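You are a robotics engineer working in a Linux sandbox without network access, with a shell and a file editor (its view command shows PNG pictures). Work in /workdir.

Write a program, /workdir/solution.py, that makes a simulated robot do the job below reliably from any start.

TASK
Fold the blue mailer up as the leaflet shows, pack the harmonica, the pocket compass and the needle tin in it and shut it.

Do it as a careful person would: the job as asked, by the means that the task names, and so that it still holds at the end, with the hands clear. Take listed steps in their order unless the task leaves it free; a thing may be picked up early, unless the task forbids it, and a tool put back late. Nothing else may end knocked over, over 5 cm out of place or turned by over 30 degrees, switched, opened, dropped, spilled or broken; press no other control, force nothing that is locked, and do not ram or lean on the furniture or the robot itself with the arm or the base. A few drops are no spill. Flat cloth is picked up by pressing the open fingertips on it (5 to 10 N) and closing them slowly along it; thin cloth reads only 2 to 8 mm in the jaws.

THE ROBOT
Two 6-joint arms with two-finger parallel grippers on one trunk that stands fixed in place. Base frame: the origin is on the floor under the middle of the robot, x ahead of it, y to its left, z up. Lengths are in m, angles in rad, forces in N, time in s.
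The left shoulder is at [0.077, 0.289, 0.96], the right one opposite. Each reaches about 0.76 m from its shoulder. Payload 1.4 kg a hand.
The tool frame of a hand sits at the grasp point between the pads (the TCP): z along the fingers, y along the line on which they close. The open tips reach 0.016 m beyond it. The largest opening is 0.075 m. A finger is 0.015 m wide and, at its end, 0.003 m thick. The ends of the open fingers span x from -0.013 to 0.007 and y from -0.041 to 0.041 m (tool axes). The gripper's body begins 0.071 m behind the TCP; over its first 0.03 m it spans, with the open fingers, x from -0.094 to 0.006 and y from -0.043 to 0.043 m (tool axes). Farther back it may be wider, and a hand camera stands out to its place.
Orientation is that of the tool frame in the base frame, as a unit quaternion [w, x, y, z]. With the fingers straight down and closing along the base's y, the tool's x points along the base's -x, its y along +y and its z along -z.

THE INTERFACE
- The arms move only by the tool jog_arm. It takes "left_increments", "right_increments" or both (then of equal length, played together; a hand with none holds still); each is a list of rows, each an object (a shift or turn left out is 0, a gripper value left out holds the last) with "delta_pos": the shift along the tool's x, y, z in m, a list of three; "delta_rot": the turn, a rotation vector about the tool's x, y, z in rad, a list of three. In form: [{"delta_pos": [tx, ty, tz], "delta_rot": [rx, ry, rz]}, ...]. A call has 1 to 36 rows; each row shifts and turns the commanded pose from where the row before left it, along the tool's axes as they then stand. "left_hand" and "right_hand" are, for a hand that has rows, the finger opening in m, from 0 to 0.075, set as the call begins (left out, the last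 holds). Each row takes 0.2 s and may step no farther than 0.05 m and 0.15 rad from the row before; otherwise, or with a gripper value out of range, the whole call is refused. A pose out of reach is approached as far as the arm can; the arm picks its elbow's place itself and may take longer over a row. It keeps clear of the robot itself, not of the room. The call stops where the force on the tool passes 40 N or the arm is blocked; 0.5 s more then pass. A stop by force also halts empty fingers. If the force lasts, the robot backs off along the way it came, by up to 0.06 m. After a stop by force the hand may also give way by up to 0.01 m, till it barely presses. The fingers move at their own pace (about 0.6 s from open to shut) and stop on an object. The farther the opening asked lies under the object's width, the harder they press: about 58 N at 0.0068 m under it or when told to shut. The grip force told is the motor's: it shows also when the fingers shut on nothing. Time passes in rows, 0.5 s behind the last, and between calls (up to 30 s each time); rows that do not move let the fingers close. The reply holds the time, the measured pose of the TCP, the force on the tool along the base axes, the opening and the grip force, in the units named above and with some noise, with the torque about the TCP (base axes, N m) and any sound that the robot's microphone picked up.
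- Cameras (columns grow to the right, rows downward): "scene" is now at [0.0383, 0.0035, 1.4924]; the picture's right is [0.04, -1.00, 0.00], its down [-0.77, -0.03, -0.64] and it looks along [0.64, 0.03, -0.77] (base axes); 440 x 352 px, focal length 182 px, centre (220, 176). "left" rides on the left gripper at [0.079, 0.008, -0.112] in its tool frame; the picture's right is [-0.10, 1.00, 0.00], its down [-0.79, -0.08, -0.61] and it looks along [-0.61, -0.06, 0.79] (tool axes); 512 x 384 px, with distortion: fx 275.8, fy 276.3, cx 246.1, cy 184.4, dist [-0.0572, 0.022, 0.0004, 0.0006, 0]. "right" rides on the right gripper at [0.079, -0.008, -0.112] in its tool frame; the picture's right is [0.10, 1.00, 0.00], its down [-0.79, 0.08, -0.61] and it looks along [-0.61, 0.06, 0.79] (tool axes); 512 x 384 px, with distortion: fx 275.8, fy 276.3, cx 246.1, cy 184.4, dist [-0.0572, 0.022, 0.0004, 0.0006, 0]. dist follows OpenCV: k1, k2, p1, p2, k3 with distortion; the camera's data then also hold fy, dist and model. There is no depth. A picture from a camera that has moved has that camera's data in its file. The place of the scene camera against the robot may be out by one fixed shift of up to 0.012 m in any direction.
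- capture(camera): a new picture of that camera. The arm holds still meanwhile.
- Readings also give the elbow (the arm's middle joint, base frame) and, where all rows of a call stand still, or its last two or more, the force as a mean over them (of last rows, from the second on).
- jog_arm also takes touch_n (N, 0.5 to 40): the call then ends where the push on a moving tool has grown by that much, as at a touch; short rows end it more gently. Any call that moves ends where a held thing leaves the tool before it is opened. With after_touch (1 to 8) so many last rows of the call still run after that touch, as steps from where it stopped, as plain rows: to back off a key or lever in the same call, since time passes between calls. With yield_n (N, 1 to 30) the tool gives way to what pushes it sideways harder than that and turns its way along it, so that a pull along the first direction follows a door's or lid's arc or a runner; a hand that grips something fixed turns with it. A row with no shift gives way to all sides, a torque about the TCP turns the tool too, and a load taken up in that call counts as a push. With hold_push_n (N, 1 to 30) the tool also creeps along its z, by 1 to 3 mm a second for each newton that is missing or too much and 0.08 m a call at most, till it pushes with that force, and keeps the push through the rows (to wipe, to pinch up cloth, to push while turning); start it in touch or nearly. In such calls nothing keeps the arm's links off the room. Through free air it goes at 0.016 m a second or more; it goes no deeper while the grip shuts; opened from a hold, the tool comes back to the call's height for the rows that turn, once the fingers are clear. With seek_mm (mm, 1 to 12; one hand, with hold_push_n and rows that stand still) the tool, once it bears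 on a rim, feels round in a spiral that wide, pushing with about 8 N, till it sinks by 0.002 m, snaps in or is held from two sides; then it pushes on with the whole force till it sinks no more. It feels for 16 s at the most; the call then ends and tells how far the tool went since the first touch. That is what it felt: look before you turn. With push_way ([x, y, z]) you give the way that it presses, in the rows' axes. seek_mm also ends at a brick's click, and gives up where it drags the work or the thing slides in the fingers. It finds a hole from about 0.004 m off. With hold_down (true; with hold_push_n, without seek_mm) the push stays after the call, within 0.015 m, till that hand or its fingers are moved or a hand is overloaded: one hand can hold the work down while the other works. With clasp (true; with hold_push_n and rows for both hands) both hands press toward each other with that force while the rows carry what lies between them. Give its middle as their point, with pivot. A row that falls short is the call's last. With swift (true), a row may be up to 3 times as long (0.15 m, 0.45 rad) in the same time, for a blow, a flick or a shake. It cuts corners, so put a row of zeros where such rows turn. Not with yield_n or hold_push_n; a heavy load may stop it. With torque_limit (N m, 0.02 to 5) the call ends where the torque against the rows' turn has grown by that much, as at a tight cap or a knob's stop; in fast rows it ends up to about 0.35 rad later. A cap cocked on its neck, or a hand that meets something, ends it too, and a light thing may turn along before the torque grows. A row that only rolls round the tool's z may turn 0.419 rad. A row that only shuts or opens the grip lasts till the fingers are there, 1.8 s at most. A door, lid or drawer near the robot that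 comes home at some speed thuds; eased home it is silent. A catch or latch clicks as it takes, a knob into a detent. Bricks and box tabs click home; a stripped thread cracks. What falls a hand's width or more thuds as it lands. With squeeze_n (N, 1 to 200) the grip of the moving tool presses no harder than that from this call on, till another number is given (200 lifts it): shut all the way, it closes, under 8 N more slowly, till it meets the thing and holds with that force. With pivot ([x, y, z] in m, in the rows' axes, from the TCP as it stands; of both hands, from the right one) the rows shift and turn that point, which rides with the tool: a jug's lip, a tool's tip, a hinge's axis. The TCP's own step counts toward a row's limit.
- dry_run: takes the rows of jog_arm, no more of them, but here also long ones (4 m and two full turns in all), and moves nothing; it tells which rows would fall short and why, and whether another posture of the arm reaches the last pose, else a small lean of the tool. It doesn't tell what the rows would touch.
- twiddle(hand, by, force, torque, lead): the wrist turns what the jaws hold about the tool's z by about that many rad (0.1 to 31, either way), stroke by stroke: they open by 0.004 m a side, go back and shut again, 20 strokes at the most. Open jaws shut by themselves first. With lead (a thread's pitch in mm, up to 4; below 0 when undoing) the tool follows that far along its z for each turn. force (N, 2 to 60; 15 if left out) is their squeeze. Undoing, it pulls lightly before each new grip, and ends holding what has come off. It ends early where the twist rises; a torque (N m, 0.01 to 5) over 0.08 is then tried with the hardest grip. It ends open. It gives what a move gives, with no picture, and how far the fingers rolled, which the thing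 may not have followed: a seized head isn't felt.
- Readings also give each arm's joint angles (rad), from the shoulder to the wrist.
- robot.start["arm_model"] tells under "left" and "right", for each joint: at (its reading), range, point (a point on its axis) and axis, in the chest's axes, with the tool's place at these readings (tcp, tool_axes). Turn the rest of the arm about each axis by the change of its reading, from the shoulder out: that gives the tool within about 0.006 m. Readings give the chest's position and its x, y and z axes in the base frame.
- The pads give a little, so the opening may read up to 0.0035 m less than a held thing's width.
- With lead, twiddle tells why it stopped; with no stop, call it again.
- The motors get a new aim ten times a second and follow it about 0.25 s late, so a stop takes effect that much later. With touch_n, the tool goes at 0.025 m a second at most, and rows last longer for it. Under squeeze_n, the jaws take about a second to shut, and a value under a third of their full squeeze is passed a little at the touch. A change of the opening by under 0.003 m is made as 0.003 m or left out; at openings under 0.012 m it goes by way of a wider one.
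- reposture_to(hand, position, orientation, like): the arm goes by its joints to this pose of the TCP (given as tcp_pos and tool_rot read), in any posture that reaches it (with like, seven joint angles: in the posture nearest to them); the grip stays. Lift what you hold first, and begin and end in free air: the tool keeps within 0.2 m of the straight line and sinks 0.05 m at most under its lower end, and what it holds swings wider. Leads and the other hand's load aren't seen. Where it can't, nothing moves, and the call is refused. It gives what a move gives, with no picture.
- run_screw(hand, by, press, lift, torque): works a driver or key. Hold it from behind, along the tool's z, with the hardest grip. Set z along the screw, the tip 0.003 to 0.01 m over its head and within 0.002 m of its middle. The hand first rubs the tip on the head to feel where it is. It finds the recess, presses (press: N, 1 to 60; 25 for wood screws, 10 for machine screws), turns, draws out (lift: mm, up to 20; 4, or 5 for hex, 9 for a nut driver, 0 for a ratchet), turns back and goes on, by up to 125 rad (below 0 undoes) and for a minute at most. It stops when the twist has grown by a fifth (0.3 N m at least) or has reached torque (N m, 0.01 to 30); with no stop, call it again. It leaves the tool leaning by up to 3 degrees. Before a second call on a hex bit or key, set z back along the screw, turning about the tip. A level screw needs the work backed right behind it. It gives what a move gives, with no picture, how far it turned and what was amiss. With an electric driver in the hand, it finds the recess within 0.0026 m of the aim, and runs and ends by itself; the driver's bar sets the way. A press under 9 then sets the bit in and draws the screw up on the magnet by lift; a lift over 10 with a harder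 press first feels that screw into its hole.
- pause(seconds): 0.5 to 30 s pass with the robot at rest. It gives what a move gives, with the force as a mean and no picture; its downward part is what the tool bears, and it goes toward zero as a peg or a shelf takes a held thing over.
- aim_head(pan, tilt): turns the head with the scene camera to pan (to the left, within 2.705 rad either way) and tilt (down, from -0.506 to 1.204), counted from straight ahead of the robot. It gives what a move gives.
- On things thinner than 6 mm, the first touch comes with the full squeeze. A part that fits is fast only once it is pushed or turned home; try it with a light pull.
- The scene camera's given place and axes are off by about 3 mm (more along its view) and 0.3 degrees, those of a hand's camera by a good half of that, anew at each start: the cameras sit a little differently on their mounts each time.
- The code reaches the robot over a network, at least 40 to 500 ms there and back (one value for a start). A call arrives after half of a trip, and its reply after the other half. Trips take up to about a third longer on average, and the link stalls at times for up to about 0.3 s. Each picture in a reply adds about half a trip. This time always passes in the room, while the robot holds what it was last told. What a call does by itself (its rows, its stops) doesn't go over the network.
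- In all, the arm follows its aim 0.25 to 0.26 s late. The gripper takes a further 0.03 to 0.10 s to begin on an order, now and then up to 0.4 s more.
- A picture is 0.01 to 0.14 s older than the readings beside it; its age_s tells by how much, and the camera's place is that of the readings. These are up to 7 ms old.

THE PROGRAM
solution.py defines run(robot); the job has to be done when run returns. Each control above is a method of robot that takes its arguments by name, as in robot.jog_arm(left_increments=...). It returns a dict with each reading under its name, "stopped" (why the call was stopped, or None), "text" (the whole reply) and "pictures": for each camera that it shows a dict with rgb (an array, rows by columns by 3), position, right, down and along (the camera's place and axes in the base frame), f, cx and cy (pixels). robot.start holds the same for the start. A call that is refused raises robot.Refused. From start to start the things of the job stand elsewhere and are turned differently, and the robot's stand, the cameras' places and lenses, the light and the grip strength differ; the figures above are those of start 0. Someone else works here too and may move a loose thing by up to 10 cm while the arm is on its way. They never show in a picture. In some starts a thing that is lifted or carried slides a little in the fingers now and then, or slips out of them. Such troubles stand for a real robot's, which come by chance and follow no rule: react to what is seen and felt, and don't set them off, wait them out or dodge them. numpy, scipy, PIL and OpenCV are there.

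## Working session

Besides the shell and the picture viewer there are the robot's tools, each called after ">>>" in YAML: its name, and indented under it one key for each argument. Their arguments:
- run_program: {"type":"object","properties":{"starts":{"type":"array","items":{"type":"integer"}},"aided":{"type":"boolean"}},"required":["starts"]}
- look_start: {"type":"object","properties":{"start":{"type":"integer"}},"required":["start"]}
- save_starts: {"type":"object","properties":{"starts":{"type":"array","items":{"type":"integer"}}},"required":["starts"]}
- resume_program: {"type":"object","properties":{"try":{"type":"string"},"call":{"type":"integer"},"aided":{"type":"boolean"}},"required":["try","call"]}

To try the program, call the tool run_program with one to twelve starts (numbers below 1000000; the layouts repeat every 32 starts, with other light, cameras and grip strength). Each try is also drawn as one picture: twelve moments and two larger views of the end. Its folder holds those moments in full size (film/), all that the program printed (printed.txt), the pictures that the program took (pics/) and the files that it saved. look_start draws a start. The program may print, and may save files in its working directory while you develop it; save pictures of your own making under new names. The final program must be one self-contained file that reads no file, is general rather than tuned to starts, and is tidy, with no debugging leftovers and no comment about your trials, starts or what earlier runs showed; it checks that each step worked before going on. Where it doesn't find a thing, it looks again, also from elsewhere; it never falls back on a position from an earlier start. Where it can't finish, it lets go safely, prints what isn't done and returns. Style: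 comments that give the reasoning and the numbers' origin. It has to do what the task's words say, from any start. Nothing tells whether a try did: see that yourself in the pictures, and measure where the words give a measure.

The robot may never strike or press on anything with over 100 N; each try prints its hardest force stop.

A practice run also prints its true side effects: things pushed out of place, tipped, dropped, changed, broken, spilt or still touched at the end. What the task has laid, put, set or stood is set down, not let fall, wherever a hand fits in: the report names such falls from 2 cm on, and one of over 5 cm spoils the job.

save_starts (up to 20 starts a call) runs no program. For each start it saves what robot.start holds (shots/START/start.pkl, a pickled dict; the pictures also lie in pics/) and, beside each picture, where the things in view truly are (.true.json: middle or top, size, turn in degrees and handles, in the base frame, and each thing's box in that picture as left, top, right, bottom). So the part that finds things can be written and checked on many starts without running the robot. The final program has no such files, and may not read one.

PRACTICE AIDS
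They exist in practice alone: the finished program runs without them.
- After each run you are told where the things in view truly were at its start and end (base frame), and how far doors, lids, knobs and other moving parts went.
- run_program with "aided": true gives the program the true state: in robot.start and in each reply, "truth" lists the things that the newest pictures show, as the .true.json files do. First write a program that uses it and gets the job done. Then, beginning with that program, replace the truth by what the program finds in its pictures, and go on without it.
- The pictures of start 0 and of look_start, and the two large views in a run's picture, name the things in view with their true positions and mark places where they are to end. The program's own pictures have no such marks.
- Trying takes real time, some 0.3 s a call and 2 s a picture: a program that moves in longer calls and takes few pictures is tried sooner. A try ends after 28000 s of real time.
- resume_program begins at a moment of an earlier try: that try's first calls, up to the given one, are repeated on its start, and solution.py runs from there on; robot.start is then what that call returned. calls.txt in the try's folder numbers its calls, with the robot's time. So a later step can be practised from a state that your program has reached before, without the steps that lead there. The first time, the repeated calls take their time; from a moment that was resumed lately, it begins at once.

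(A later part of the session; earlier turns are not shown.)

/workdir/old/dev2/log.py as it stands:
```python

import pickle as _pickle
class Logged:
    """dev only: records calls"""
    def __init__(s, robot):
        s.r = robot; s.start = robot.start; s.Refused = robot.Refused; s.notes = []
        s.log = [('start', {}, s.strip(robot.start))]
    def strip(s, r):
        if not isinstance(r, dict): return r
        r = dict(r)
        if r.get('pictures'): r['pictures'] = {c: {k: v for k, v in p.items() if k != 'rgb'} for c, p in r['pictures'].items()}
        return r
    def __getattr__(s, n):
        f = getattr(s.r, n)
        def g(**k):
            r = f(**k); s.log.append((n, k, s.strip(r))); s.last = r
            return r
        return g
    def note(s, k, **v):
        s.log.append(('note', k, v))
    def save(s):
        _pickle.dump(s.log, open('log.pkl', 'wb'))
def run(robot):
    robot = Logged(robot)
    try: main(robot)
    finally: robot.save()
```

```bash
cd /workdir; cat dev/b_arm.py
```

```text
def hand_balls(opening, side):
    """The hand as balls (x, y, z, radius in m, tool axes): fingers, slide, motors, camera on its rod."""
    balls = []
    for y in (-1, 1):
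        for x, z, r in ((1, 11, 3), (-2, 2, 5), (-12, -6, 4), (-2, -12, 7), (-24, -17, 6), (-4, -28, 9), (-20, -32, 9),
                        (-38, -33, 8), (-5, -48, 11), (-28, -50, 11), (-50, -50, 11), (-70, -54, 11), (-85, -58, 10)):
            balls.append((x, y * (opening / MM / 2 + r * 0.9), z, r))
        balls += [(x, 32 * y, -76, 15) for x in (-16, -44, -72)]
    balls += [(-12, 0, -76, 16), (-76, 0, -76, 16)] + [(-44, 0, z, 32) for z in (-95, -125, -155, -185)]
    balls += [(x, 6 * side, -122, 8) for x in (0, 20, 40, 60)] + [(89, 9 * side, -125, 23)]
    return np.array(balls) * MM


def room_between(a, b):
    return (np.linalg.norm(a[:, None, :3] - b[None, :, :3], axis=2) - a[:, None, 3] - b[None, :, 3]).min()


class Arm:
    """One arm: what it reads, what it was told, and how both differ from where it truly is."""
    STIFFNESS = np.array([80.0, 80.0, 80.0, 10.0, 10.0, 10.0])      # N m / rad
    FRICTION = np.array([0.25, 1.25, 0.7, 0.6, 0.6, 0.55]) * DEG
    PLAY = np.array([0.13, 0.05, 0.0, 0.02, 0.05, 0.08]) * DEG

    def __init__(self, start, hand):
        self.hand = hand
        self.side = 1 if hand == 'left' else -1
        self.nominal = Chain(start, hand)
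        self.correct(np.zeros(12))
        self.q_told = np.array(start[hand + '_joint angles'])[Chain.MOVING]
        self.read(start)
        self.band = np.array([-self.FRICTION, self.FRICTION])
        self.opening = self.gap
        self.anchor()
        self.relax()

    def correct(self, error):
        self.error, self.chain = error, self.nominal.corrected(error)

    def angles(self, pos, rot, near):
        """The links' angles from a pose as read: each trails its motor by the gear's play."""
        q = self.nominal.solve(pos, rot, near, rounds=4)[0]
        return q - self.PLAY * np.tanh((self.q_told - q) / (0.1 * DEG))

    def read(self, reply):
        q = np.array(reply[self.hand + '_joint angles'])[Chain.MOVING]
        self.read_pos = np.array(reply[self.hand + '_tcp_pos'])
        self.read_rot = rot_of_quat(reply[self.hand + '_tool_rot'])
        self.q = self.angles(self.read_pos, self.read_rot, q)
        self.gap = reply[self.hand + '_finger_gap']
        self.force = np.array(reply[self.hand + '_ft_force'])
        self.grip = reply[self.hand + '_gripper_force']

    def anchor(self):
        """At the start and after a stop, the commanded pose is the measured one."""
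        self.told = self.read_pos.copy(), self.read_rot.copy()
        self.q_told = self.q.copy()

    def relax(self):
        """Aim at where the arm is, and push no more."""
        self.q_aim = self.q.copy()
        self.lead = np.zeros(6)
        self.push = np.zeros(6)
        self.tip = np.zeros(3)

    def pose(self, q=None, tip=np.zeros(3)):
        pos, rot = self.chain.pose(self.q if q is None else q)
        return pos + rot @ tip, rot

    def lag(self):
        """Shift and turn that would take the working point from where it is to where it is aimed."""
        (pos, rot), (aim_pos, aim_rot) = self.pose(tip=self.tip), self.pose(self.q_aim, self.tip)
        return np.r_[aim_pos - pos, vec_of(aim_rot @ rot.T)]

    def lacking(self, *ways):
        """The further push along these ways (unit shifts or turns) that would make up the lag along them."""
        ways = np.array([np.r_[way, np.zeros(6 - len(way))] for way in ways])
        jac = ways @ self.chain.jacobian(self.q, self.tip)
        return np.linalg.solve(jac / self.STIFFNESS @ jac.T, ways @ self.lag())

    def balls(self, q=None, opening=None):
        """The hand, wrist and forearm as balls in the base frame."""
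        pos, rot, points, _ = self.chain.links(self.q_aim if q is None else q)
        hand = hand_balls(self.opening if opening is None else opening, self.side)
        hand[:, :3] = hand[:, :3] @ rot.T + pos
        links = [np.r_[points[4], 0.036], np.r_[points[3], 0.042]]
        links += [np.r_[points[3] + s * (points[2] - points[3]), 0.045] for s in (0.25, 0.5)]
        return np.vstack([hand, links])

    def posture(self, pos, rot, tip=np.zeros(3), near=None):
        """Joint readings that put a point of the tool at a true pose."""
        tcp = pos - rot @ tip
        q, miss = self.chain.posture(tcp, rot) if near is None else self.chain.solve(tcp, rot, near)
        if miss > 2 * MM:
            raise Trouble('the %s hand cannot reach %s (%.0f mm)' % (self.hand, np.round(pos, 3), miss / MM))
        return q

    def learn(self, before):
        """A joint that has just slid in free air rests at the edge of its friction: note how far that lags."""
        moved, lag = self.q - before, self.wanted() - self.q
        for j in np.nonzero(np.abs(moved) > 0.12 * DEG)[0]:
            self.band[int(moved[j] > 0), j] = lag[j]
        half = np.clip((self.band[1] - self.band[0]) / 2, 0.5 * self.FRICTION, 2 * self.FRICTION)
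        self.band = self.band.mean(0) + np.array([-half, half])

    def wanted(self):
        torque = self.chain.jacobian(self.q_aim, self.tip).T @ self.push
        return np.clip(self.q_aim + self.lead + torque / self.STIFFNESS, self.chain.low + 0.01, self.chain.high - 0.01)

    def row(self):
        self.q_told = self.wanted()
        pos, rot = self.nominal.pose(self.q_told)
        old_pos, old_rot = self.told
        shift, spin = old_rot.T @ (pos - old_pos), vec_of(old_rot.T @ rot)
        part = min(1.0, 0.049 / max(np.linalg.norm(shift), 1e-9), 0.148 / max(np.linalg.norm(spin), 1e-9))
        shift, spin = shift * part, spin * part
        self.told = old_pos + old_rot @ shift, old_rot @ rot_of(spin)
        return {'delta_pos': shift.tolist(), 'delta_rot': spin.tolist()}

    def step(self, q, push, tip):
        self.lead = np.clip(self.lead + 6 * (q - self.q_aim), *self.band)
        self.q_aim, self.push, self.tip = q, push, tip
        return self.row()


class Way:
    """A path for a point of the tool (mm, tool axes), with the push (N, N m) that it is to exert on the way."""

    def __init__(self, arm, tip=(0, 0, 0), speed=0.03):
        self.arm, self.speed = arm, speed
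        self.tip = np.array(tip) * MM
        self.q, self.push = arm.q_aim, arm.push
        self.pos, self.rot = arm.pose(self.q, self.tip)
        self.steps = []

    def to(self, pos=None, rot=None, push=None, speed=None, rows=1):
        pos = self.pos if pos is None else np.asarray(pos, float)
        rot = self.rot if rot is None else rot
        push = self.push if push is None else np.r_[push, np.zeros(6 - len(push))]
        speed = speed or self.speed
        spin = vec_of(self.rot.T @ rot)
        n = int(np.ceil(max(rows, np.linalg.norm(pos - self.pos) / speed, np.linalg.norm(spin) / min(0.11, 10 * speed))))
        for s in np.arange(1, n + 1) / n:
            self.q = self.arm.posture(self.pos + s * (pos - self.pos), self.rot @ rot_of(s * spin), self.tip, self.q)
            self.steps.append((self.q, self.push + s * (push - self.push), self.tip))
        self.pos, self.rot, self.push = pos, rot, push
        return self

    def stay(self, rows):
        self.steps += [(self.q, self.push, self.tip)] * rows
        return self

    def by(self, shift, **more):
        return self.to(self.pos + shift, **more)

    def swing(self, pos, rot):
        """Through free air by the joints, which can't run into a joint's limit on the way."""
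        q = self.arm.posture(pos, rot, self.tip)
        poses = [self.arm.pose(self.q + s * (q - self.q)) for s in np.linspace(0, 1, 7)]
        pace = max(max(np.linalg.norm(b[0] - a[0]) / 0.035, np.linalg.norm(vec_of(a[1].T @ b[1])) / 0.115)
                   for a, b in zip(poses, poses[1:]))
        n = int(np.ceil(6 * pace + 1e-6))
        self.push = np.zeros(6)
        self.steps += [(self.q + s * (q - self.q), self.push, self.tip) for s in np.arange(1, n + 1) / n]
        self.q, self.pos, self.rot = q, np.asarray(pos, float), rot
        return self


class Body:
    def __init__(self, robot):
        self.robot = robot
        self.left, self.right = self.arms = Arm(robot.start, 'left'), Arm(robot.start, 'right')
        self.heard = ''

    def other(self, arm):
        return self.right if arm is self.left else self.left

    def send(self, rows, openings=None, **options):
        args = {arm.hand + '_increments': r for arm, r in rows.items()}
        for arm, opening in (openings or {}).items():
            args[arm.hand + '_hand'] = arm.opening = float(opening)
        reply = self.reply = self.robot.jog_arm(**args, **options)
        for arm in self.arms:
            arm.read(reply)
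        for line in reply['text'].split('\n'):
            if not line.startswith(('t:', 'left_', 'right_', 'chest', 'head', 'left joints', 'right joints', 'stops so far')):
                print('   >>', reply['t'], line)
        for arm in rows:
            off = np.linalg.norm(arm.told[0] - arm.read_pos) / MM, np.linalg.norm(vec_of(arm.told[1].T @ arm.read_rot)) / DEG
            if off[0] > 150 or off[1] > 22:
                print('   .. %s ahead %.0f mm %.0f deg' % (arm.hand, *off), np.round((arm.q_told - arm.q) / DEG))
        if 'out of reach' in reply['text']:
            raise Trouble('a row fell short')
        if reply['stopped']:
            for arm in self.arms:
                arm.anchor()
        return reply['stopped']

    def follow(self, *ways, openings=None, **options):
        """Play the ways together. One stop may be a mere jolt in the force reading: both arms then take up their
        aims again. A second one means that something is in the way."""
        count, first, jolts = max(len(way.steps) for way in ways), 0, 0
        while first < count:
            rows, least = {way.arm: [] for way in ways}, 1.0
            for i in range(first, min(first + 36, count)):
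                for way in ways:
                    rows[way.arm].append(way.arm.step(*way.steps[min(i, len(way.steps) - 1)]))
                least = min(least, room_between(self.left.balls(), self.right.balls()))
            if least < 0.015:
                print('   !! hands near: %.0f mm' % (least / MM))
            if least < 0:
                raise Trouble('the hands would meet')
            stopped = self.send(rows, openings, **options)
            if not stopped:
                first, openings = first + 36, None
                continue
            jolts += 1
            if jolts > 1:
                for arm in self.arms:
                    arm.relax()
                raise Trouble(stopped)
            row = re.search(r'row (\d+)', stopped)
            first = min(count - 1, first + max(0, int(row.group(1)) - 2 if row else 0))
            for way in ways:
                way.arm.q_aim, way.arm.push, way.arm.tip = way.steps[min(first, len(way.steps) - 1)]
            self.send({arm: [arm.row() for _ in range(5)] for arm in self.arms})

    def rest(self, *arms, rows=1, opening=None, **options):
        ways = [Way(arm, arm.tip / MM).stay(rows) for arm in arms]
        self.follow(*ways, openings=None if opening is None else dict.fromkeys(arms, opening), **options)

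    def catch_up(self, arm, *ways, within=0.8 * MM, rounds=8, gain=0.8, most=14.0):
        """In contact: push on along these ways until the working point is where it was aimed."""
        ways = [np.r_[way, np.zeros(6 - len(way))] for way in ways]
        for _ in range(rounds):
            if np.abs(np.array(ways) @ (arm.lag() * [1, 1, 1, 0.1, 0.1, 0.1])).max() < within:
                return True
            arm.push = arm.push + gain * arm.lacking(*ways) @ ways
            if np.abs(np.array(ways) @ arm.push).max() > most:
                break
            self.rest(arm, rows=2)
        return False

    def settle(self, *arms, within=1.0 * MM, rounds=4):
        """In free air: nudge each joint across its friction until the hand is where it was aimed."""
        self.rest(*arms)
        for _ in range(rounds):
            before = {}
            for arm in arms:
                lag = arm.lag()
                if np.linalg.norm(lag[:3]) < within and np.linalg.norm(lag[3:]) < 1.2 * DEG:
                    continue
                miss, behind = arm.q_aim - arm.q, arm.wanted() - arm.q
                lever = np.linalg.norm(arm.chain.jacobian(arm.q, arm.tip)[:3], axis=0) + 0.03
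                for j in np.nonzero(np.abs(miss) * lever > 0.4 * within)[0]:
                    way = int(miss[j] > 0)
                    if (behind[j] - arm.band[way, j]) * miss[j] > 0:
                        arm.band[way, j] = behind[j]
                    arm.lead[j] = arm.band[way, j]
                before[arm] = arm.q
            if not before:
                break
            self.rest(*before, rows=2)
            for arm, q in before.items():
                arm.learn(q)
```

```bash
cd /workdir; cat dev/c_box.py; cat dev/x_util.py; cat dev/log.py
```

```text
CARD = 3.0   # mm; the creases lie in the middle of this thickness


class Panel:
    """A piece of the blank as it lies flat (mm): its crease, the way from there outward, and its outline.

    The outline starts and ends on the crease. u runs from the front wall to the lid, v to the left, w up."""

    def __init__(self, name, parent, outward, outline):
        self.name, self.parent = name, parent
        self.outline = np.c_[np.array(outline, float), np.zeros(len(outline))]
        self.outward = np.array([*outward, 0.0])
        self.axis = cross(self.outward, UP)
        self.hinge = (self.outline[0] + self.outline[-1]) / 2 + UP * CARD / 2


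def blank_panels():
    def both_halves(half, mirror):
        return half + [(u * mirror[0], v * mirror[1]) for u, v in half[::-1]]

    def across_v(half):
        return both_halves(half, (1, -1))

    def across_u(half, side):
        return both_halves([(u, v * side) for u, v in half], (-1, 1))

    panels = [
        Panel('floor', None, (1, 0), across_v([(-51.5, 88.3), (51.5, 88.3)])),
        Panel('front wall', 'floor', (-1, 0), across_v([(-51.5, 85), (-114.3, 85), (-114.3, 11), (-105, 5)])),
        Panel('back wall', 'floor', (1, 0), across_v([(51.5, 85), (114.4, 85)])),
        Panel('lid', 'back wall', (1, 0), across_v([(114.4, 77), (214.1, 77)])),
        Panel('tuck flap', 'lid', (1, 0),
              across_v([(214.1, 72.4), (250.9, 72.4), (259.8, 69.9), (266.8, 63.9), (271.2, 54.5)]))]
    ear = [(54.5, 85), (54.5, 129), (57.5, 132.4), (96.7, 132.5), (111, 107.7), (112.5, 85)]
    wing = [(116.5, 77), (117, 85), (124.7, 98.6), (135.3, 111.5), (148.6, 123.2), (160.7, 131.3), (189, 130.8), (207.9, 77)]
    for hand, side in (('left', 1), ('right', -1)):
        out = (0, side)
        panels += [
            Panel(hand + ' front ear', 'front wall', out, [(-u, v * side) for u, v in ear]),
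            Panel(hand + ' back ear', 'back wall', out, [(u, v * side) for u, v in ear]),
            Panel(hand + ' outer wall', 'floor', out, across_u([(52.7, 88.3), (52.7, 151.3)], side)),
            Panel(hand + ' wall top', hand + ' outer wall', out, across_u([(48.8, 151.3), (48.8, 158.1)], side)),
            Panel(hand + ' inner wall', hand + ' wall top', out, across_u([(48.8, 158.1), (45.7, 219.6)], side)),
            Panel(hand + ' lid wing', 'lid', out, [(u, v * side) for u, v in wing])]
    return {panel.name: panel for panel in panels}


PANELS = blank_panels()
CREASES = list(PANELS)[1:]


def carries(crease, name):
    """Whether a panel moves when this crease folds."""
    return name is not None and (name == crease or carries(crease, PANELS[name].parent))


class Mailer:
    """Where the mailer's floor lies (m, degrees) and how far each crease is folded (degrees)."""

    def __init__(self, x, y, yaw, folds=None):
        self.x, self.y, self.yaw = x, y, yaw
        self.folds = dict.fromkeys(CREASES, 0.0)
        self.folds.update(folds or {})

    def folded(self, folds):
        return Mailer(self.x, self.y, self.yaw, {**self.folds, **folds})

    def frame(self, name='floor'):
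        """Turn and shift that take a panel from the flat drawing (in m) to the base frame."""
        panel = PANELS[name]
        if panel.parent is None:
            return rot_z(self.yaw), np.array([self.x, self.y, TABLE])
        rot, shift = self.frame(panel.parent)
        fold = turn(panel.axis, self.folds[name] * DEG)
        return rot @ fold, shift + rot @ (panel.hinge - fold @ panel.hinge) * MM

    def point(self, flat, name='floor'):
        rot, shift = self.frame(name)
        return np.asarray(flat, float) * MM @ rot.T + shift

    def way(self, flat, name='floor'):
        return np.asarray(flat, float) @ self.frame(name)[0].T

    def local(self, point, name='floor'):
        rot, shift = self.frame(name)
        return (point - shift) @ rot / MM

    def room(self, balls, names=PANELS):
        """The least gap (m) between these balls and each of the panels."""
        gaps = {}
        for name in names:
            local = self.local(balls[:, :3], name)
            outline = PANELS[name].outline[:, :2].astype(np.float32)
            beside = np.array([max(0.0, -cv2.pointPolygonTest(outline, (u, v), True)) for u, v, _ in local])
            above = np.maximum(np.abs(local[:, 2] - CARD / 2) - CARD / 2, 0)
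            gaps[name] = (np.hypot(beside, above) * MM - balls[:, 3]).min()
        return gaps

np.set_printoptions(precision=1,suppress=True,linewidth=200)
def C(a): return np.cos(a*DEG)
def S(a): return np.sin(a*DEG)
def show(arm,tag='',M=None):
    p,R=arm.pose(tip=arm.tip);Q=M.frame()[0].T if M else np.eye(3);lag=arm.lag()
    print(tag,arm.hand[0],'at',M.local(p) if M else p*1000,'lag',Q@lag[:3]*1000,Q@lag[3:]/DEG,'push',Q@arm.push[:3],'F',Q@arm.force,'gap %.1f'%(arm.gap*1000))
def short(k): return ''.join(w[0] for w in k.split())
def tfolds(): return {t['name'][12:]:t['now'] for t in ROBOT.truth.values() if 'now' in t and t['name'].startswith('blue mailer ')}
def ang(*names):
    T={short(k):v for k,v in tfolds().items()}
    m=ROBOT.truth.get('blue mailer')
    return ' '.join('%s=%s'%(n,T.get(n)) for n in (names or T))+(' | %s %s %s'%(m['centre'],m['yaw'],m['tilt']) if m else '')
def tmailer(M):
    m=ROBOT.truth['blue mailer']
    y=(m['yaw']+90-M.yaw+90)%180-90+M.yaw
    return Mailer(m['centre'][0],m['centre'][1],y,{**M.folds,**tfolds()})
def overlay(view,M,name=None,k=2):
    im=cv2.resize(view.rgb[:,:,::-1].copy(),None,fx=k,fy=k,interpolation=cv2.INTER_CUBIC)
    for n,p in PANELS.items():
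        e=np.roll(p.outline,-1,axis=0)
        rim=np.concatenate([np.linspace(a,b,6,endpoint=False) for a,b in zip(p.outline,e)])
        px=view.project(M.point(rim+UP*CARD/2,n))
        cv2.polylines(im,[np.round((np.clip(px,-3e3,3e3)+.5)*k*8-4).astype(np.int32)],True,(0,255,255),1,cv2.LINE_AA,3)
    if view.marks is not None:
        for p in view.marks[2]: cv2.circle(im,tuple(np.round((p+.5)*k*8-4).astype(int).tolist()),10,(0,0,255),-1,cv2.LINE_AA,3)
    if view.camera.arm: im=im[::-1,::-1].copy()
    if name: cv2.imwrite(name,im)
    return im
def stat(J,*n):
    T=tmailer(J.box);M=J.box
    print('   est %.1f %.1f %.1f'%(M.x*1e3,M.y*1e3,M.yaw),' '.join('%s=%.1f'%(short(k),v) for k,v in M.folds.items() if abs(v)>3),'\n   tru %.0f %.0f %.0f'%(T.x*1e3,T.y*1e3,T.yaw),' '.join('%s=%.1f'%(short(k),v) for k,v in T.folds.items() if abs(v)>1))
def brief(arm,tag,M,*names):
    p,R=arm.pose(tip=arm.tip);Q=M.frame()[0].T
    print(tag,M.local(p),'F',Q@arm.force,' '.join('%s'%tfolds().get(n) for n in CREASES if short(n) in names))
def cheat(J,*arms):
    for a in arms: J.look(a)
    J.box=J.box.folded(tfolds())

def watcher(J,arm,names,every=2,cam=None):
    n=[0]
    def w(i):
        n[0]+=1
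        if n[0]%every: return
        J.look(cam or arm);Q=J.box.frame()[0].T;p,_=arm.pose(tip=arm.tip)
        print(i,ang(*names).split('|')[0],'at',J.box.local(p).round().astype(int),'push',Q@arm.push[:3],'lag',(Q@arm.lag()[:3]*1e3).round().astype(int))
    return w
def between(box,names,*keys,step=5):
    out=[]
    for a,b in zip(keys,keys[1:]):
        a,b=np.array(a,float),np.array(b,float);n=max(1,int(np.ceil(np.abs(b-a).max()/step)))
        out+=[box.folded(dict(zip(names,a+(b-a)*s))) for s in np.arange(1,n+1)/n]
    return out

import pickle as _pickle, base64 as _b64, zlib as _zlib, traceback as _tb
class Logged:
    """dev only: counts calls"""
    def __init__(s, robot, n=0):
        s.r = robot; s.start = robot.start; s.Refused = robot.Refused; s.n = n; s.last = robot.start; s.truth = {}
    def __getattr__(s, n):
        if n.startswith('__'): raise AttributeError(n)
        f = getattr(s.r, n)
        def g(**k):
            s.n += 1
            r = f(**k); s.last = r
            for t in r.get('truth', []): s.truth[t['name']] = t
            if 'left_ft_force' in r:
                import sys
                f_ = sys._getframe(1); who = []
                while f_ and len(who) < 12:
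                    if f_.f_code.co_name not in ('send', 'follow', 'run', '<genexpr>'): who.append('%s:%d' % (f_.f_code.co_name, f_.f_lineno))
                    if f_.f_code.co_name in ('main', 'work'): break
                    f_ = f_.f_back
                with open('log.txt', 'a') as o:
                    o.write('%d %.1f %s%s L%s %.1f R%s %.1f %s\n' % (s.n, r['t'], 'l' * ('left_increments' in k), 'r' * ('right_increments' in k), np.round(r['left_ft_force']).astype(int), r['left_finger_gap'] * 1e3,
                            np.round(r['right_ft_force']).astype(int), r['right_finger_gap'] * 1e3, '<'.join(who[:3])))
            return r
        return g
def _dump(o):
    if isinstance(o, (Arm, Body, Camera, Mailer, Chain, Job)) or type(o).__name__ in ('Thing',):
        return o
class _P(_pickle.Pickler):
    def persistent_id(s, o):
        if isinstance(o, Logged): return 'robot'
        if isinstance(o, type) and globals().get(o.__name__) is o and o.__module__ == __name__: return 'cls:' + o.__name__
class _U(_pickle.Unpickler):
    def persistent_load(s, k):
        return s.robot if k == 'robot' else globals()[k[4:]]
def checkpoint(job, name):
    import io
    job.body.reply = None
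    f = io.BytesIO(); _P(f).dump(job)
    n = job.body.robot.n
    open('state_%s.txt' % name, 'w').write('%d %s' % (n, _b64.b64encode(_zlib.compress(f.getvalue())).decode()))
    print('== checkpoint', name, 'call', n, 't', job.body.robot.last.get('t'))
def run(robot):
    import io
    if RESUME:
        n, blob = RESUME.split()
        robot = Logged(robot, int(n))
        u = _U(io.BytesIO(_zlib.decompress(_b64.b64decode(blob)))); u.robot = robot
        job = u.load()
    else:
        robot = Logged(robot); job = Job(robot)
    global ROBOT; ROBOT = robot
    try: main(job)
    except Trouble: print(_tb.format_exc()[-900:])
```

```bash
cd /workdir; cat dev/m_job.py
```

```text
FLEX = 0.2 * MM


class Job:
    def __init__(self, robot):
        self.robot = robot
        self.body = Body(robot)
        self.left, self.right = self.arms = self.body.arms
        self.eyes = {arm.hand: Camera(robot.start, arm.hand, arm) for arm in self.arms}
        self.head = Camera(robot.start, 'scene')
        self.box = None

    def look(self, arm=None):
        camera = self.eyes[arm.hand] if arm else self.head
        return View(camera, self.robot.capture(camera=camera.name)['pictures'][camera.name])

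    def aside(self, *arms):
        self.body.follow(*(Way(arm).swing(np.array([0.30, 0.36 * arm.side, 0.97]), rot_z(-15 * arm.side) @ DOWN) for arm in arms))

    def survey(self):
        body = self.body
        self.aside(*self.arms)
        body.settle(*self.arms)
        self.robot.aim_head(pan=0.0, tilt=1.05)
        views = [self.look()]
        box, share = search_flat(views[0], (0.43, 0.0), 0.3, np.arange(-180, 180, 4))
        prior = box.folded({})
        for reach in (4, 3, 2):
            mark_edges(views[0], box, reach)
            fit(box, views, doubts_of(0.02, 5), prior, reach / 4, slack=0)
        middle = box.point((45, 0, 0))
        for arm in self.arms:
            for x, y, z, yaw, pitch, lean in [(0.32, 0.14, 0.93, -35, 0, 0), (0.26, 0.05, 0.88, -15, 10, 0), (0.30, 0.0, 0.90, 0, 20, 25),
                                              (0.42, 0.16, 0.90, -80, 10, 0), (0.50, 0.14, 0.90, -110, 0, -20), (0.40, 0.14, 0.84, -90, 45, 0),
                                              (0.36, 0.20, 0.84, -60, 25, 0), (0.36, 0.0, 0.84, 0, 10, 45), (0.30, -0.05, 0.95, 20, 10, 30)]:
                rot = rot_x(-lean * arm.side) @ rot_z(yaw * arm.side) @ rot_y(-pitch) @ DOWN
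                pos = np.array([x + (middle[0] - 0.47) / 2, y * arm.side + middle[1] / 2, z])
                try:
                    way = Way(arm).swing(pos, rot)
                except Trouble as e:
                    print(e)
                    continue
                body.follow(way)
                body.settle(arm, within=3 * MM, rounds=1)
                views.append(self.look(arm))
                align(views[-1], box)
            self.aside(arm)
        calibrate(box, views)
        for arm in self.arms:
            tie_fingertips([view for view in views if view.camera.arm is arm])
        self.box = box
        return views

    # ---- looking at the mailer

    def measure(self, *arms, shift=4 * MM, yaw=2.0, creases=None, fold=0.5, reach=(8, 5, 3)):
        """Fit the mailer anew to pictures by these hands (None: the head)."""
        views, prior = [self.look(arm) for arm in arms], self.box.folded({})
        for pixels in reach:
            for view in views:
                mark_edges(view, self.box, pixels if view.camera.arm else max(2, pixels // 2))
            doubts = fit(self.box, views, doubts_of(shift, yaw, fold, creases), prior, pixels / 4)
        self.views = views
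        return doubts

    def hand(self, arm, lean=0.0, pitch=0.0, spin=0.0):
        """A hand's orientation, square to the mailer: its wrist leans to its own side and pitches toward the robot."""
        square = (self.box.yaw + 45) % 90 - 45
        return rot_z(square) @ rot_x(-lean * arm.side) @ rot_y(-pitch) @ rot_z(-spin * arm.side) @ DOWN

    def outreach(self, arm, point):
        """Fingers down with the camera toward the arm's foot, pitched as far as the reach needs."""
        away = point[:2] - arm.chain.point[0, :2]
        pitch = np.interp(np.linalg.norm(away), (0.40, 0.63), (5, 42))
        return rot_z(np.arctan2(away[1], away[0]) / DEG) @ rot_y(-pitch) @ DOWN

    # ---- sliding the flat blank

    def slide(self, goal):
        """One stroke: a fingertip of each hand presses on the blank and both carry it to the goal."""
        box, body = self.box, self.body
        stages = [Mailer(*(np.array([box.x, box.y, box.yaw]) * (1 - s) + s * np.array([goal.x, goal.y, goal.yaw])))
                  for s in np.linspace(0, 1, 5)]
        spots = np.array([(u, v, CARD) for u in range(-100, 251, 10) for v in range(-200, 201, 10)
                          if abs(v) <= (200 if abs(u) <= 30 else 110 if abs(u) <= 80 else 60)])
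        tracks = np.array([stage.point(spots) for stage in stages])
        paths = {}
        for arm in self.arms:
            cost = np.linalg.norm(tracks[..., :2] - (0.40, 0.17 * arm.side), axis=2).max(0)
            cost += 5 * np.maximum(0.35 - tracks[..., 0].min(0), 0)
            paths[arm] = tracks[:, cost.argmin()]
        tip = (4, 0, 14)
        body.follow(*(Way(arm, tip).swing(path[0] + 0.05 * UP, self.outreach(arm, path[0])).by(-0.042 * UP, speed=0.012)
                      for arm, path in paths.items()), openings=dict.fromkeys(self.arms, 0.0))
        body.follow(*(Way(arm, tip).to(path[0], speed=0.004).to(push=-7 * UP, rows=2) for arm, path in paths.items()))
        ways = [Way(arm, tip) for arm in paths]
        rows = int(max(np.linalg.norm(path[1] - path[0]) for path in paths.values()) / 0.008) + 1
        for way, path in zip(ways, paths.values()):
            way.to(push=-7 * UP + 4 * unit(path[1] - path[0]), rows=2)
            for before, point in zip(path, path[1:]):
                way.to(point, self.outreach(way.arm, point), push=-7 * UP + 4 * unit(point - before), rows=rows)
        body.follow(*ways)
        for arm in self.arms: show(arm, 'slid')
        lags = [arm.lag()[:3] * (1, 1, 0) for arm in self.arms]
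        ways = [Way(arm, tip) for arm in self.arms]
        body.follow(*(way.by(-lag, push=-7 * UP, rows=2).to(push=np.zeros(3), rows=2).by(0.05 * UP, speed=0.012) for way, lag in zip(ways, lags)))
        self.box = goal

    def find_flat(self):
        view = self.look()
        self.box, share = search_flat(view, (self.box.x, self.box.y), 0.1, self.box.yaw + np.arange(-30, 31, 3))
        self.measure(None, shift=0.02, yaw=5, fold=0)

    # ---- folding

    def hold(self, arm, spot, panel='floor', lean=35, pitch=10, force=22, brace=5, via=None):
        """Press the shut fingers on a panel that lies on the table, braced against the other hand's push."""
        point = self.box.point((*spot, CARD), panel)
        rot, tip = self.hand(arm, lean, pitch), (5, 3 * arm.side, 14)
        self.body.follow(Way(arm, tip).swing(point + (0.1 * UP if via is None else via), rot).to(point + 0.012 * UP, speed=0.02), openings={arm: 0})
        self.body.settle(arm, within=2 * MM, rounds=2)
        ahead = -arm.side * self.hand(arm)[:, 1]
        self.body.follow(Way(arm, tip).to(point, speed=0.005).to(push=-force * UP + brace * ahead, rows=4))

    def unhold(self, arm):
        lag = arm.lag()[:3] * (1, 1, 0)
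        self.body.follow(Way(arm, arm.tip / MM).by(-lag, push=np.zeros(3), rows=3).by(0.1 * UP, speed=0.02))

    def arc(self, arm, tip, stations, chunk=3, extra=0.0):
        """Follow stations (point, orientation, way of yielding, push), making up for the lag after every few."""
        for first in range(0, len(stations), chunk):
            way = Way(arm, tip)
            for point, rot, normal, push in stations[first:first + chunk]:
                way.to(point, rot, push=push + extra * normal)
            self.body.follow(way)
            lag = arm.lag()[:3]
            self.trace.append((lag @ normal / MM, extra))
            if np.linalg.norm(lag) > 0.022:
                return None
            extra += arm.lacking(normal)[0]
        return extra

    def lift(self, arm, name, spot, angle, moment, pitch=0.0, end_on=12.0, spring=21):
        """Raise a flat panel: a pad presses end-on against its cut edge and carries it up by friction."""
        body, panel = self.body, PANELS[name]
        gap, lean = 30, 8
        tip = (1, gap / 2 * arm.side, 14)
        spot = np.array([*spot, 0.0])
        radius = (spot - panel.hinge) @ panel.outward * MM
        body.follow(Way(arm, tip).swing(self.box.point(spot + 10 * panel.outward + 70 * UP, name), self.hand(arm, lean, pitch)),
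                    openings={arm: gap * MM})
        body.settle(arm, within=3 * MM, rounds=1)
        self.measure(arm, shift=8 * MM, yaw=3)
        box, rot = self.box, self.hand(arm, lean, pitch)
        outward = box.way(panel.outward, name)
        start = box.point(spot, name)
        body.follow(Way(arm, tip).to(start + 0.007 * (outward + UP), rot, speed=0.015))
        body.settle(arm, within=2 * MM, rounds=2)
        body.follow(Way(arm, tip).to(start + 0.005 * outward, push=-3 * UP, speed=0.004)
                    .to(start, push=-3 * UP - 5 * outward, rows=3).to(push=-3 * UP - end_on * outward, rows=3).to(push=-end_on * outward, rows=2))
        brief(arm, 'on edge', box)

        def station(fold, share):
            bent = box.folded({name: fold})
            along, normal = bent.way(panel.outward, name), bent.way(UP, name)
            return bent.point(spot, name), rot, normal, normal * share * moment / radius - end_on * along

        self.trace = []
        extra = self.arc(arm, tip, [station(fold, min(1, fold / spring)) for fold in np.arange(2, angle + 1, 2)])
        self.look(arm)
        brief(arm, 'lifted', box, short(name)); print(np.array(self.trace).T)
        # Back down along the elastic part, so that the flap doesn't snap.
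        if extra is not None:
            self.arc(arm, tip, [station(angle - spring * s, 1 - s) for s in np.linspace(0.2, 1, 5)], 5)
        self.box = box.folded({name: angle - spring})
        along = self.box.way(panel.outward, name)
        body.follow(Way(arm, tip).to(push=np.zeros(3), rows=3).by(0.025 * along, speed=0.01).by(0.03 * UP, speed=0.02))

    def grip_of(self, arm, box, name, spot, pitch=0.0):
        """The pose of a hand that takes a panel by its faces from its free edge."""
        along, normal = -box.way(PANELS[name].outward, name), box.way(UP, name)
        across = cross(normal, along)
        normal, across = (normal, across) if across[0] < 0 else (-normal, -across)
        return box.point((*spot, CARD / 2), name), np.array([across, normal, along]).T @ rot_y(-pitch)

    def scoop(self, arm, name, spot, pitch, opening=0.026, least=36):
        """Take a low flap by its faces: the lower finger goes under its edge and lifts it into line with the jaws."""
        body, box, tip = self.body, self.box, (0, 0, 14)
        raised = box.folded({name: max(box.folds[name], least)})
        pos, rot = self.grip_of(arm, raised, name, spot, pitch)
        outward = box.folded({name: 0}).way(PANELS[name].outward, name)
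        under = box.point((*spot, 0), name) + 0.006 * outward
        under[2] = max(TABLE + 0.007, under[2] - 0.008)
        under += opening / 2 * raised.way(UP, name)
        body.follow(Way(arm, tip).swing(under + 0.04 * outward + 0.05 * UP, rot).to(under + 0.03 * outward, speed=0.012), openings={arm: opening})
        body.settle(arm, within=2 * MM, rounds=2)
        body.follow(Way(arm, tip).to(under, speed=0.006).to(pos, speed=0.005))
        body.settle(arm, within=1.5 * MM, rounds=2)
        self.look(arm)
        self.close_on(arm, raised, name)

    def close_on(self, arm, box, name):
        self.body.rest(arm, opening=0.008)
        self.body.rest(arm, rows=3, opening=0)
        pos, rot = arm.pose(arm.q_aim, np.array([0, 0, 14]) * MM)
        self.box = box
        self.held = name, box.local(pos, name), box.frame(name)[0].T @ rot

    def carry(self, arm, states, pivot, push=lambda box: np.zeros(3)):
        """Take the pinched panel through these states of the mailer; the push acts at a pivot on that panel."""
        name, spot, rot = self.held
        way = Way(arm, rot.T @ (np.array(pivot) - spot) + (0, 0, 14))
        for box in states:
            way.to(box.point(pivot, name), box.frame(name)[0] @ rot, push=push(box))
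        self.body.follow(way)
        self.box = states[-1]

    def bend(self, arm, angle, moment, back=21):
        """Fold the pinched panel about its crease, which is pressed on the table."""
        name = self.held[0]
        panel, box = PANELS[name], self.box
        axis, start = box.way(panel.axis, name), box.folds[name]
        pivot = panel.hinge + panel.axis * ((self.held[1] - panel.hinge) @ panel.axis)
        self.carry(arm, [box.folded({name: a}) for a in np.linspace(start, angle, int(abs(angle - start) / 4) + 2)], pivot,
                   lambda b: np.r_[-6 * UP, axis * moment * min(1, (b.folds[name] - start + 10) / 21)])
        show(arm, 'bent', box)
        self.body.catch_up(arm, np.r_[0, 0, 0, axis], most=0.6)
        self.look(arm); show(arm, 'bent ' + ang(short(name)), box)
        self.carry(arm, [box.folded({name: angle - a}) for a in np.linspace(0, back, 6)], pivot,
                   lambda b: np.r_[-6 * UP, axis * moment * (1 - (angle - b.folds[name]) / back)])

    def let_go(self, arm, opening=0.03):
        body = self.body
        body.follow(Way(arm, arm.tip / MM).by(-arm.lag()[:3], push=np.zeros(6), rows=2))
        body.rest(arm, rows=2, opening=opening)
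        way = Way(arm)
        body.follow(way.by(-0.05 * way.rot[:, 2], speed=0.015))

    def steer(self, arm, tip, stations, most, chunk=2, extra=None, watch=None):
        """Follow stations (point, orientation, push, ways of yielding). After every few, add the push that is
        lacking along each of these ways, up to the most given for it."""
        extra = np.zeros(len(most)) if extra is None else extra
        for first in range(0, len(stations), chunk):
            way = Way(arm, tip)
            for point, rot, push, ways in stations[first:first + chunk]:
                push = six(push) + extra @ [six(way) for way in ways]
                way.to(point + FLEX * push[:3], rot, push=push)
            self.body.follow(way)
            if watch: watch(first + chunk - 1)
            extra = np.clip(extra + 0.8 * arm.lacking(*ways), -np.array(most), most)
        return extra

    def tilt_up(self, arm, name, spot, angle, pitch=8, seconds=0, watch=None):
        """Slide one finger's pad under a flap whose edge is off the table, and raise it."""
        box, body, gap = self.box, self.body, 40
        tip = (3, gap / 2 * arm.side, 16)
        outward = box.folded({name: 0}).way(PANELS[name].outward, name)
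        under = box.point((*spot, 0), name) + 0.008 * outward
        under[2] = max(TABLE + 0.004, under[2] - 0.008)
        body.follow(Way(arm, tip).swing(under + 0.035 * outward + 0.05 * UP, self.hand(arm, 53, pitch))
                    .to(under + 0.025 * outward, speed=0.012), openings={arm: gap * MM})
        body.settle(arm, within=1.5 * MM, rounds=2)
        body.follow(Way(arm, tip).to(under, speed=0.005))

        def station(fold):
            bent = box.folded({name: fold})
            normal, along = bent.way(UP, name), bent.way(PANELS[name].outward, name)
            return bent.point((*spot, 0), name), self.hand(arm, np.interp(fold, (0, 120), (53, 38)), pitch), 3 * normal, [normal, along]

        folds = np.r_[np.arange(box.folds[name], angle, 4), [angle] * 6]
        extra = self.steer(arm, tip, [station(fold) for fold in folds], (9, 2.5), watch=watch)
        if seconds:
            self.robot.pause(seconds=seconds)
        self.steer(arm, tip, [station(fold) for fold in np.arange(angle, 0.65 * angle, -5)], (9, 2.5), extra=extra)
        body.follow(Way(arm, tip).to(station(0.4 * angle)[0] + 0.01 * outward, push=np.zeros(6), speed=0.008).by(0.035 * outward, speed=0.01))

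    def push_wall(self, arm, name, v, angle, radius=48, seconds=15, lean=35, watch=None):
        """Push a wall that stands at 40 degrees or more past upright with the shut fingertips."""
        box, body, tip, panel = self.box, self.body, (3, -2 * arm.side, 16), PANELS[name]
        spot = (panel.hinge + radius * panel.outward)[0], v, 0
        outward, rest = box.way(panel.outward), box.folds[name]

        def station(fold):
            bent = box.folded({name: fold})
            push = bent.way(UP, name) * np.clip((fold - rest) / 4, 0, 4)
            return bent.point(spot, name), self.hand(arm, np.interp(fold, (70, 120), (56, lean)), 10), push, [bent.way(UP, name), bent.way(panel.outward, name)]

        start, rot = station(rest - 25)[:2]
        far = 0.17 if name == 'back wall' else 0.05
        body.follow(Way(arm, tip).to(start + (far + 0.03) * outward + 0.02 * UP, rot, speed=0.02), openings={arm: 0})
        body.follow(Way(arm, tip).to(start + far * outward, speed=0.02).to(start, speed=0.01))
        extra = self.steer(arm, tip, [station(fold) for fold in np.r_[np.arange(rest - 20, angle, 5), [angle] * 6]], (9, 2.5), watch=watch)
        self.robot.pause(seconds=seconds)
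        if watch: watch(0);watch(0)
        self.steer(arm, tip, [station(fold) for fold in np.arange(angle, 95, -5)], (9, 2.5), extra=extra)
        body.follow(Way(arm, tip).to(station(70)[0] + 0.03 * outward, push=np.zeros(6), speed=0.008))
```

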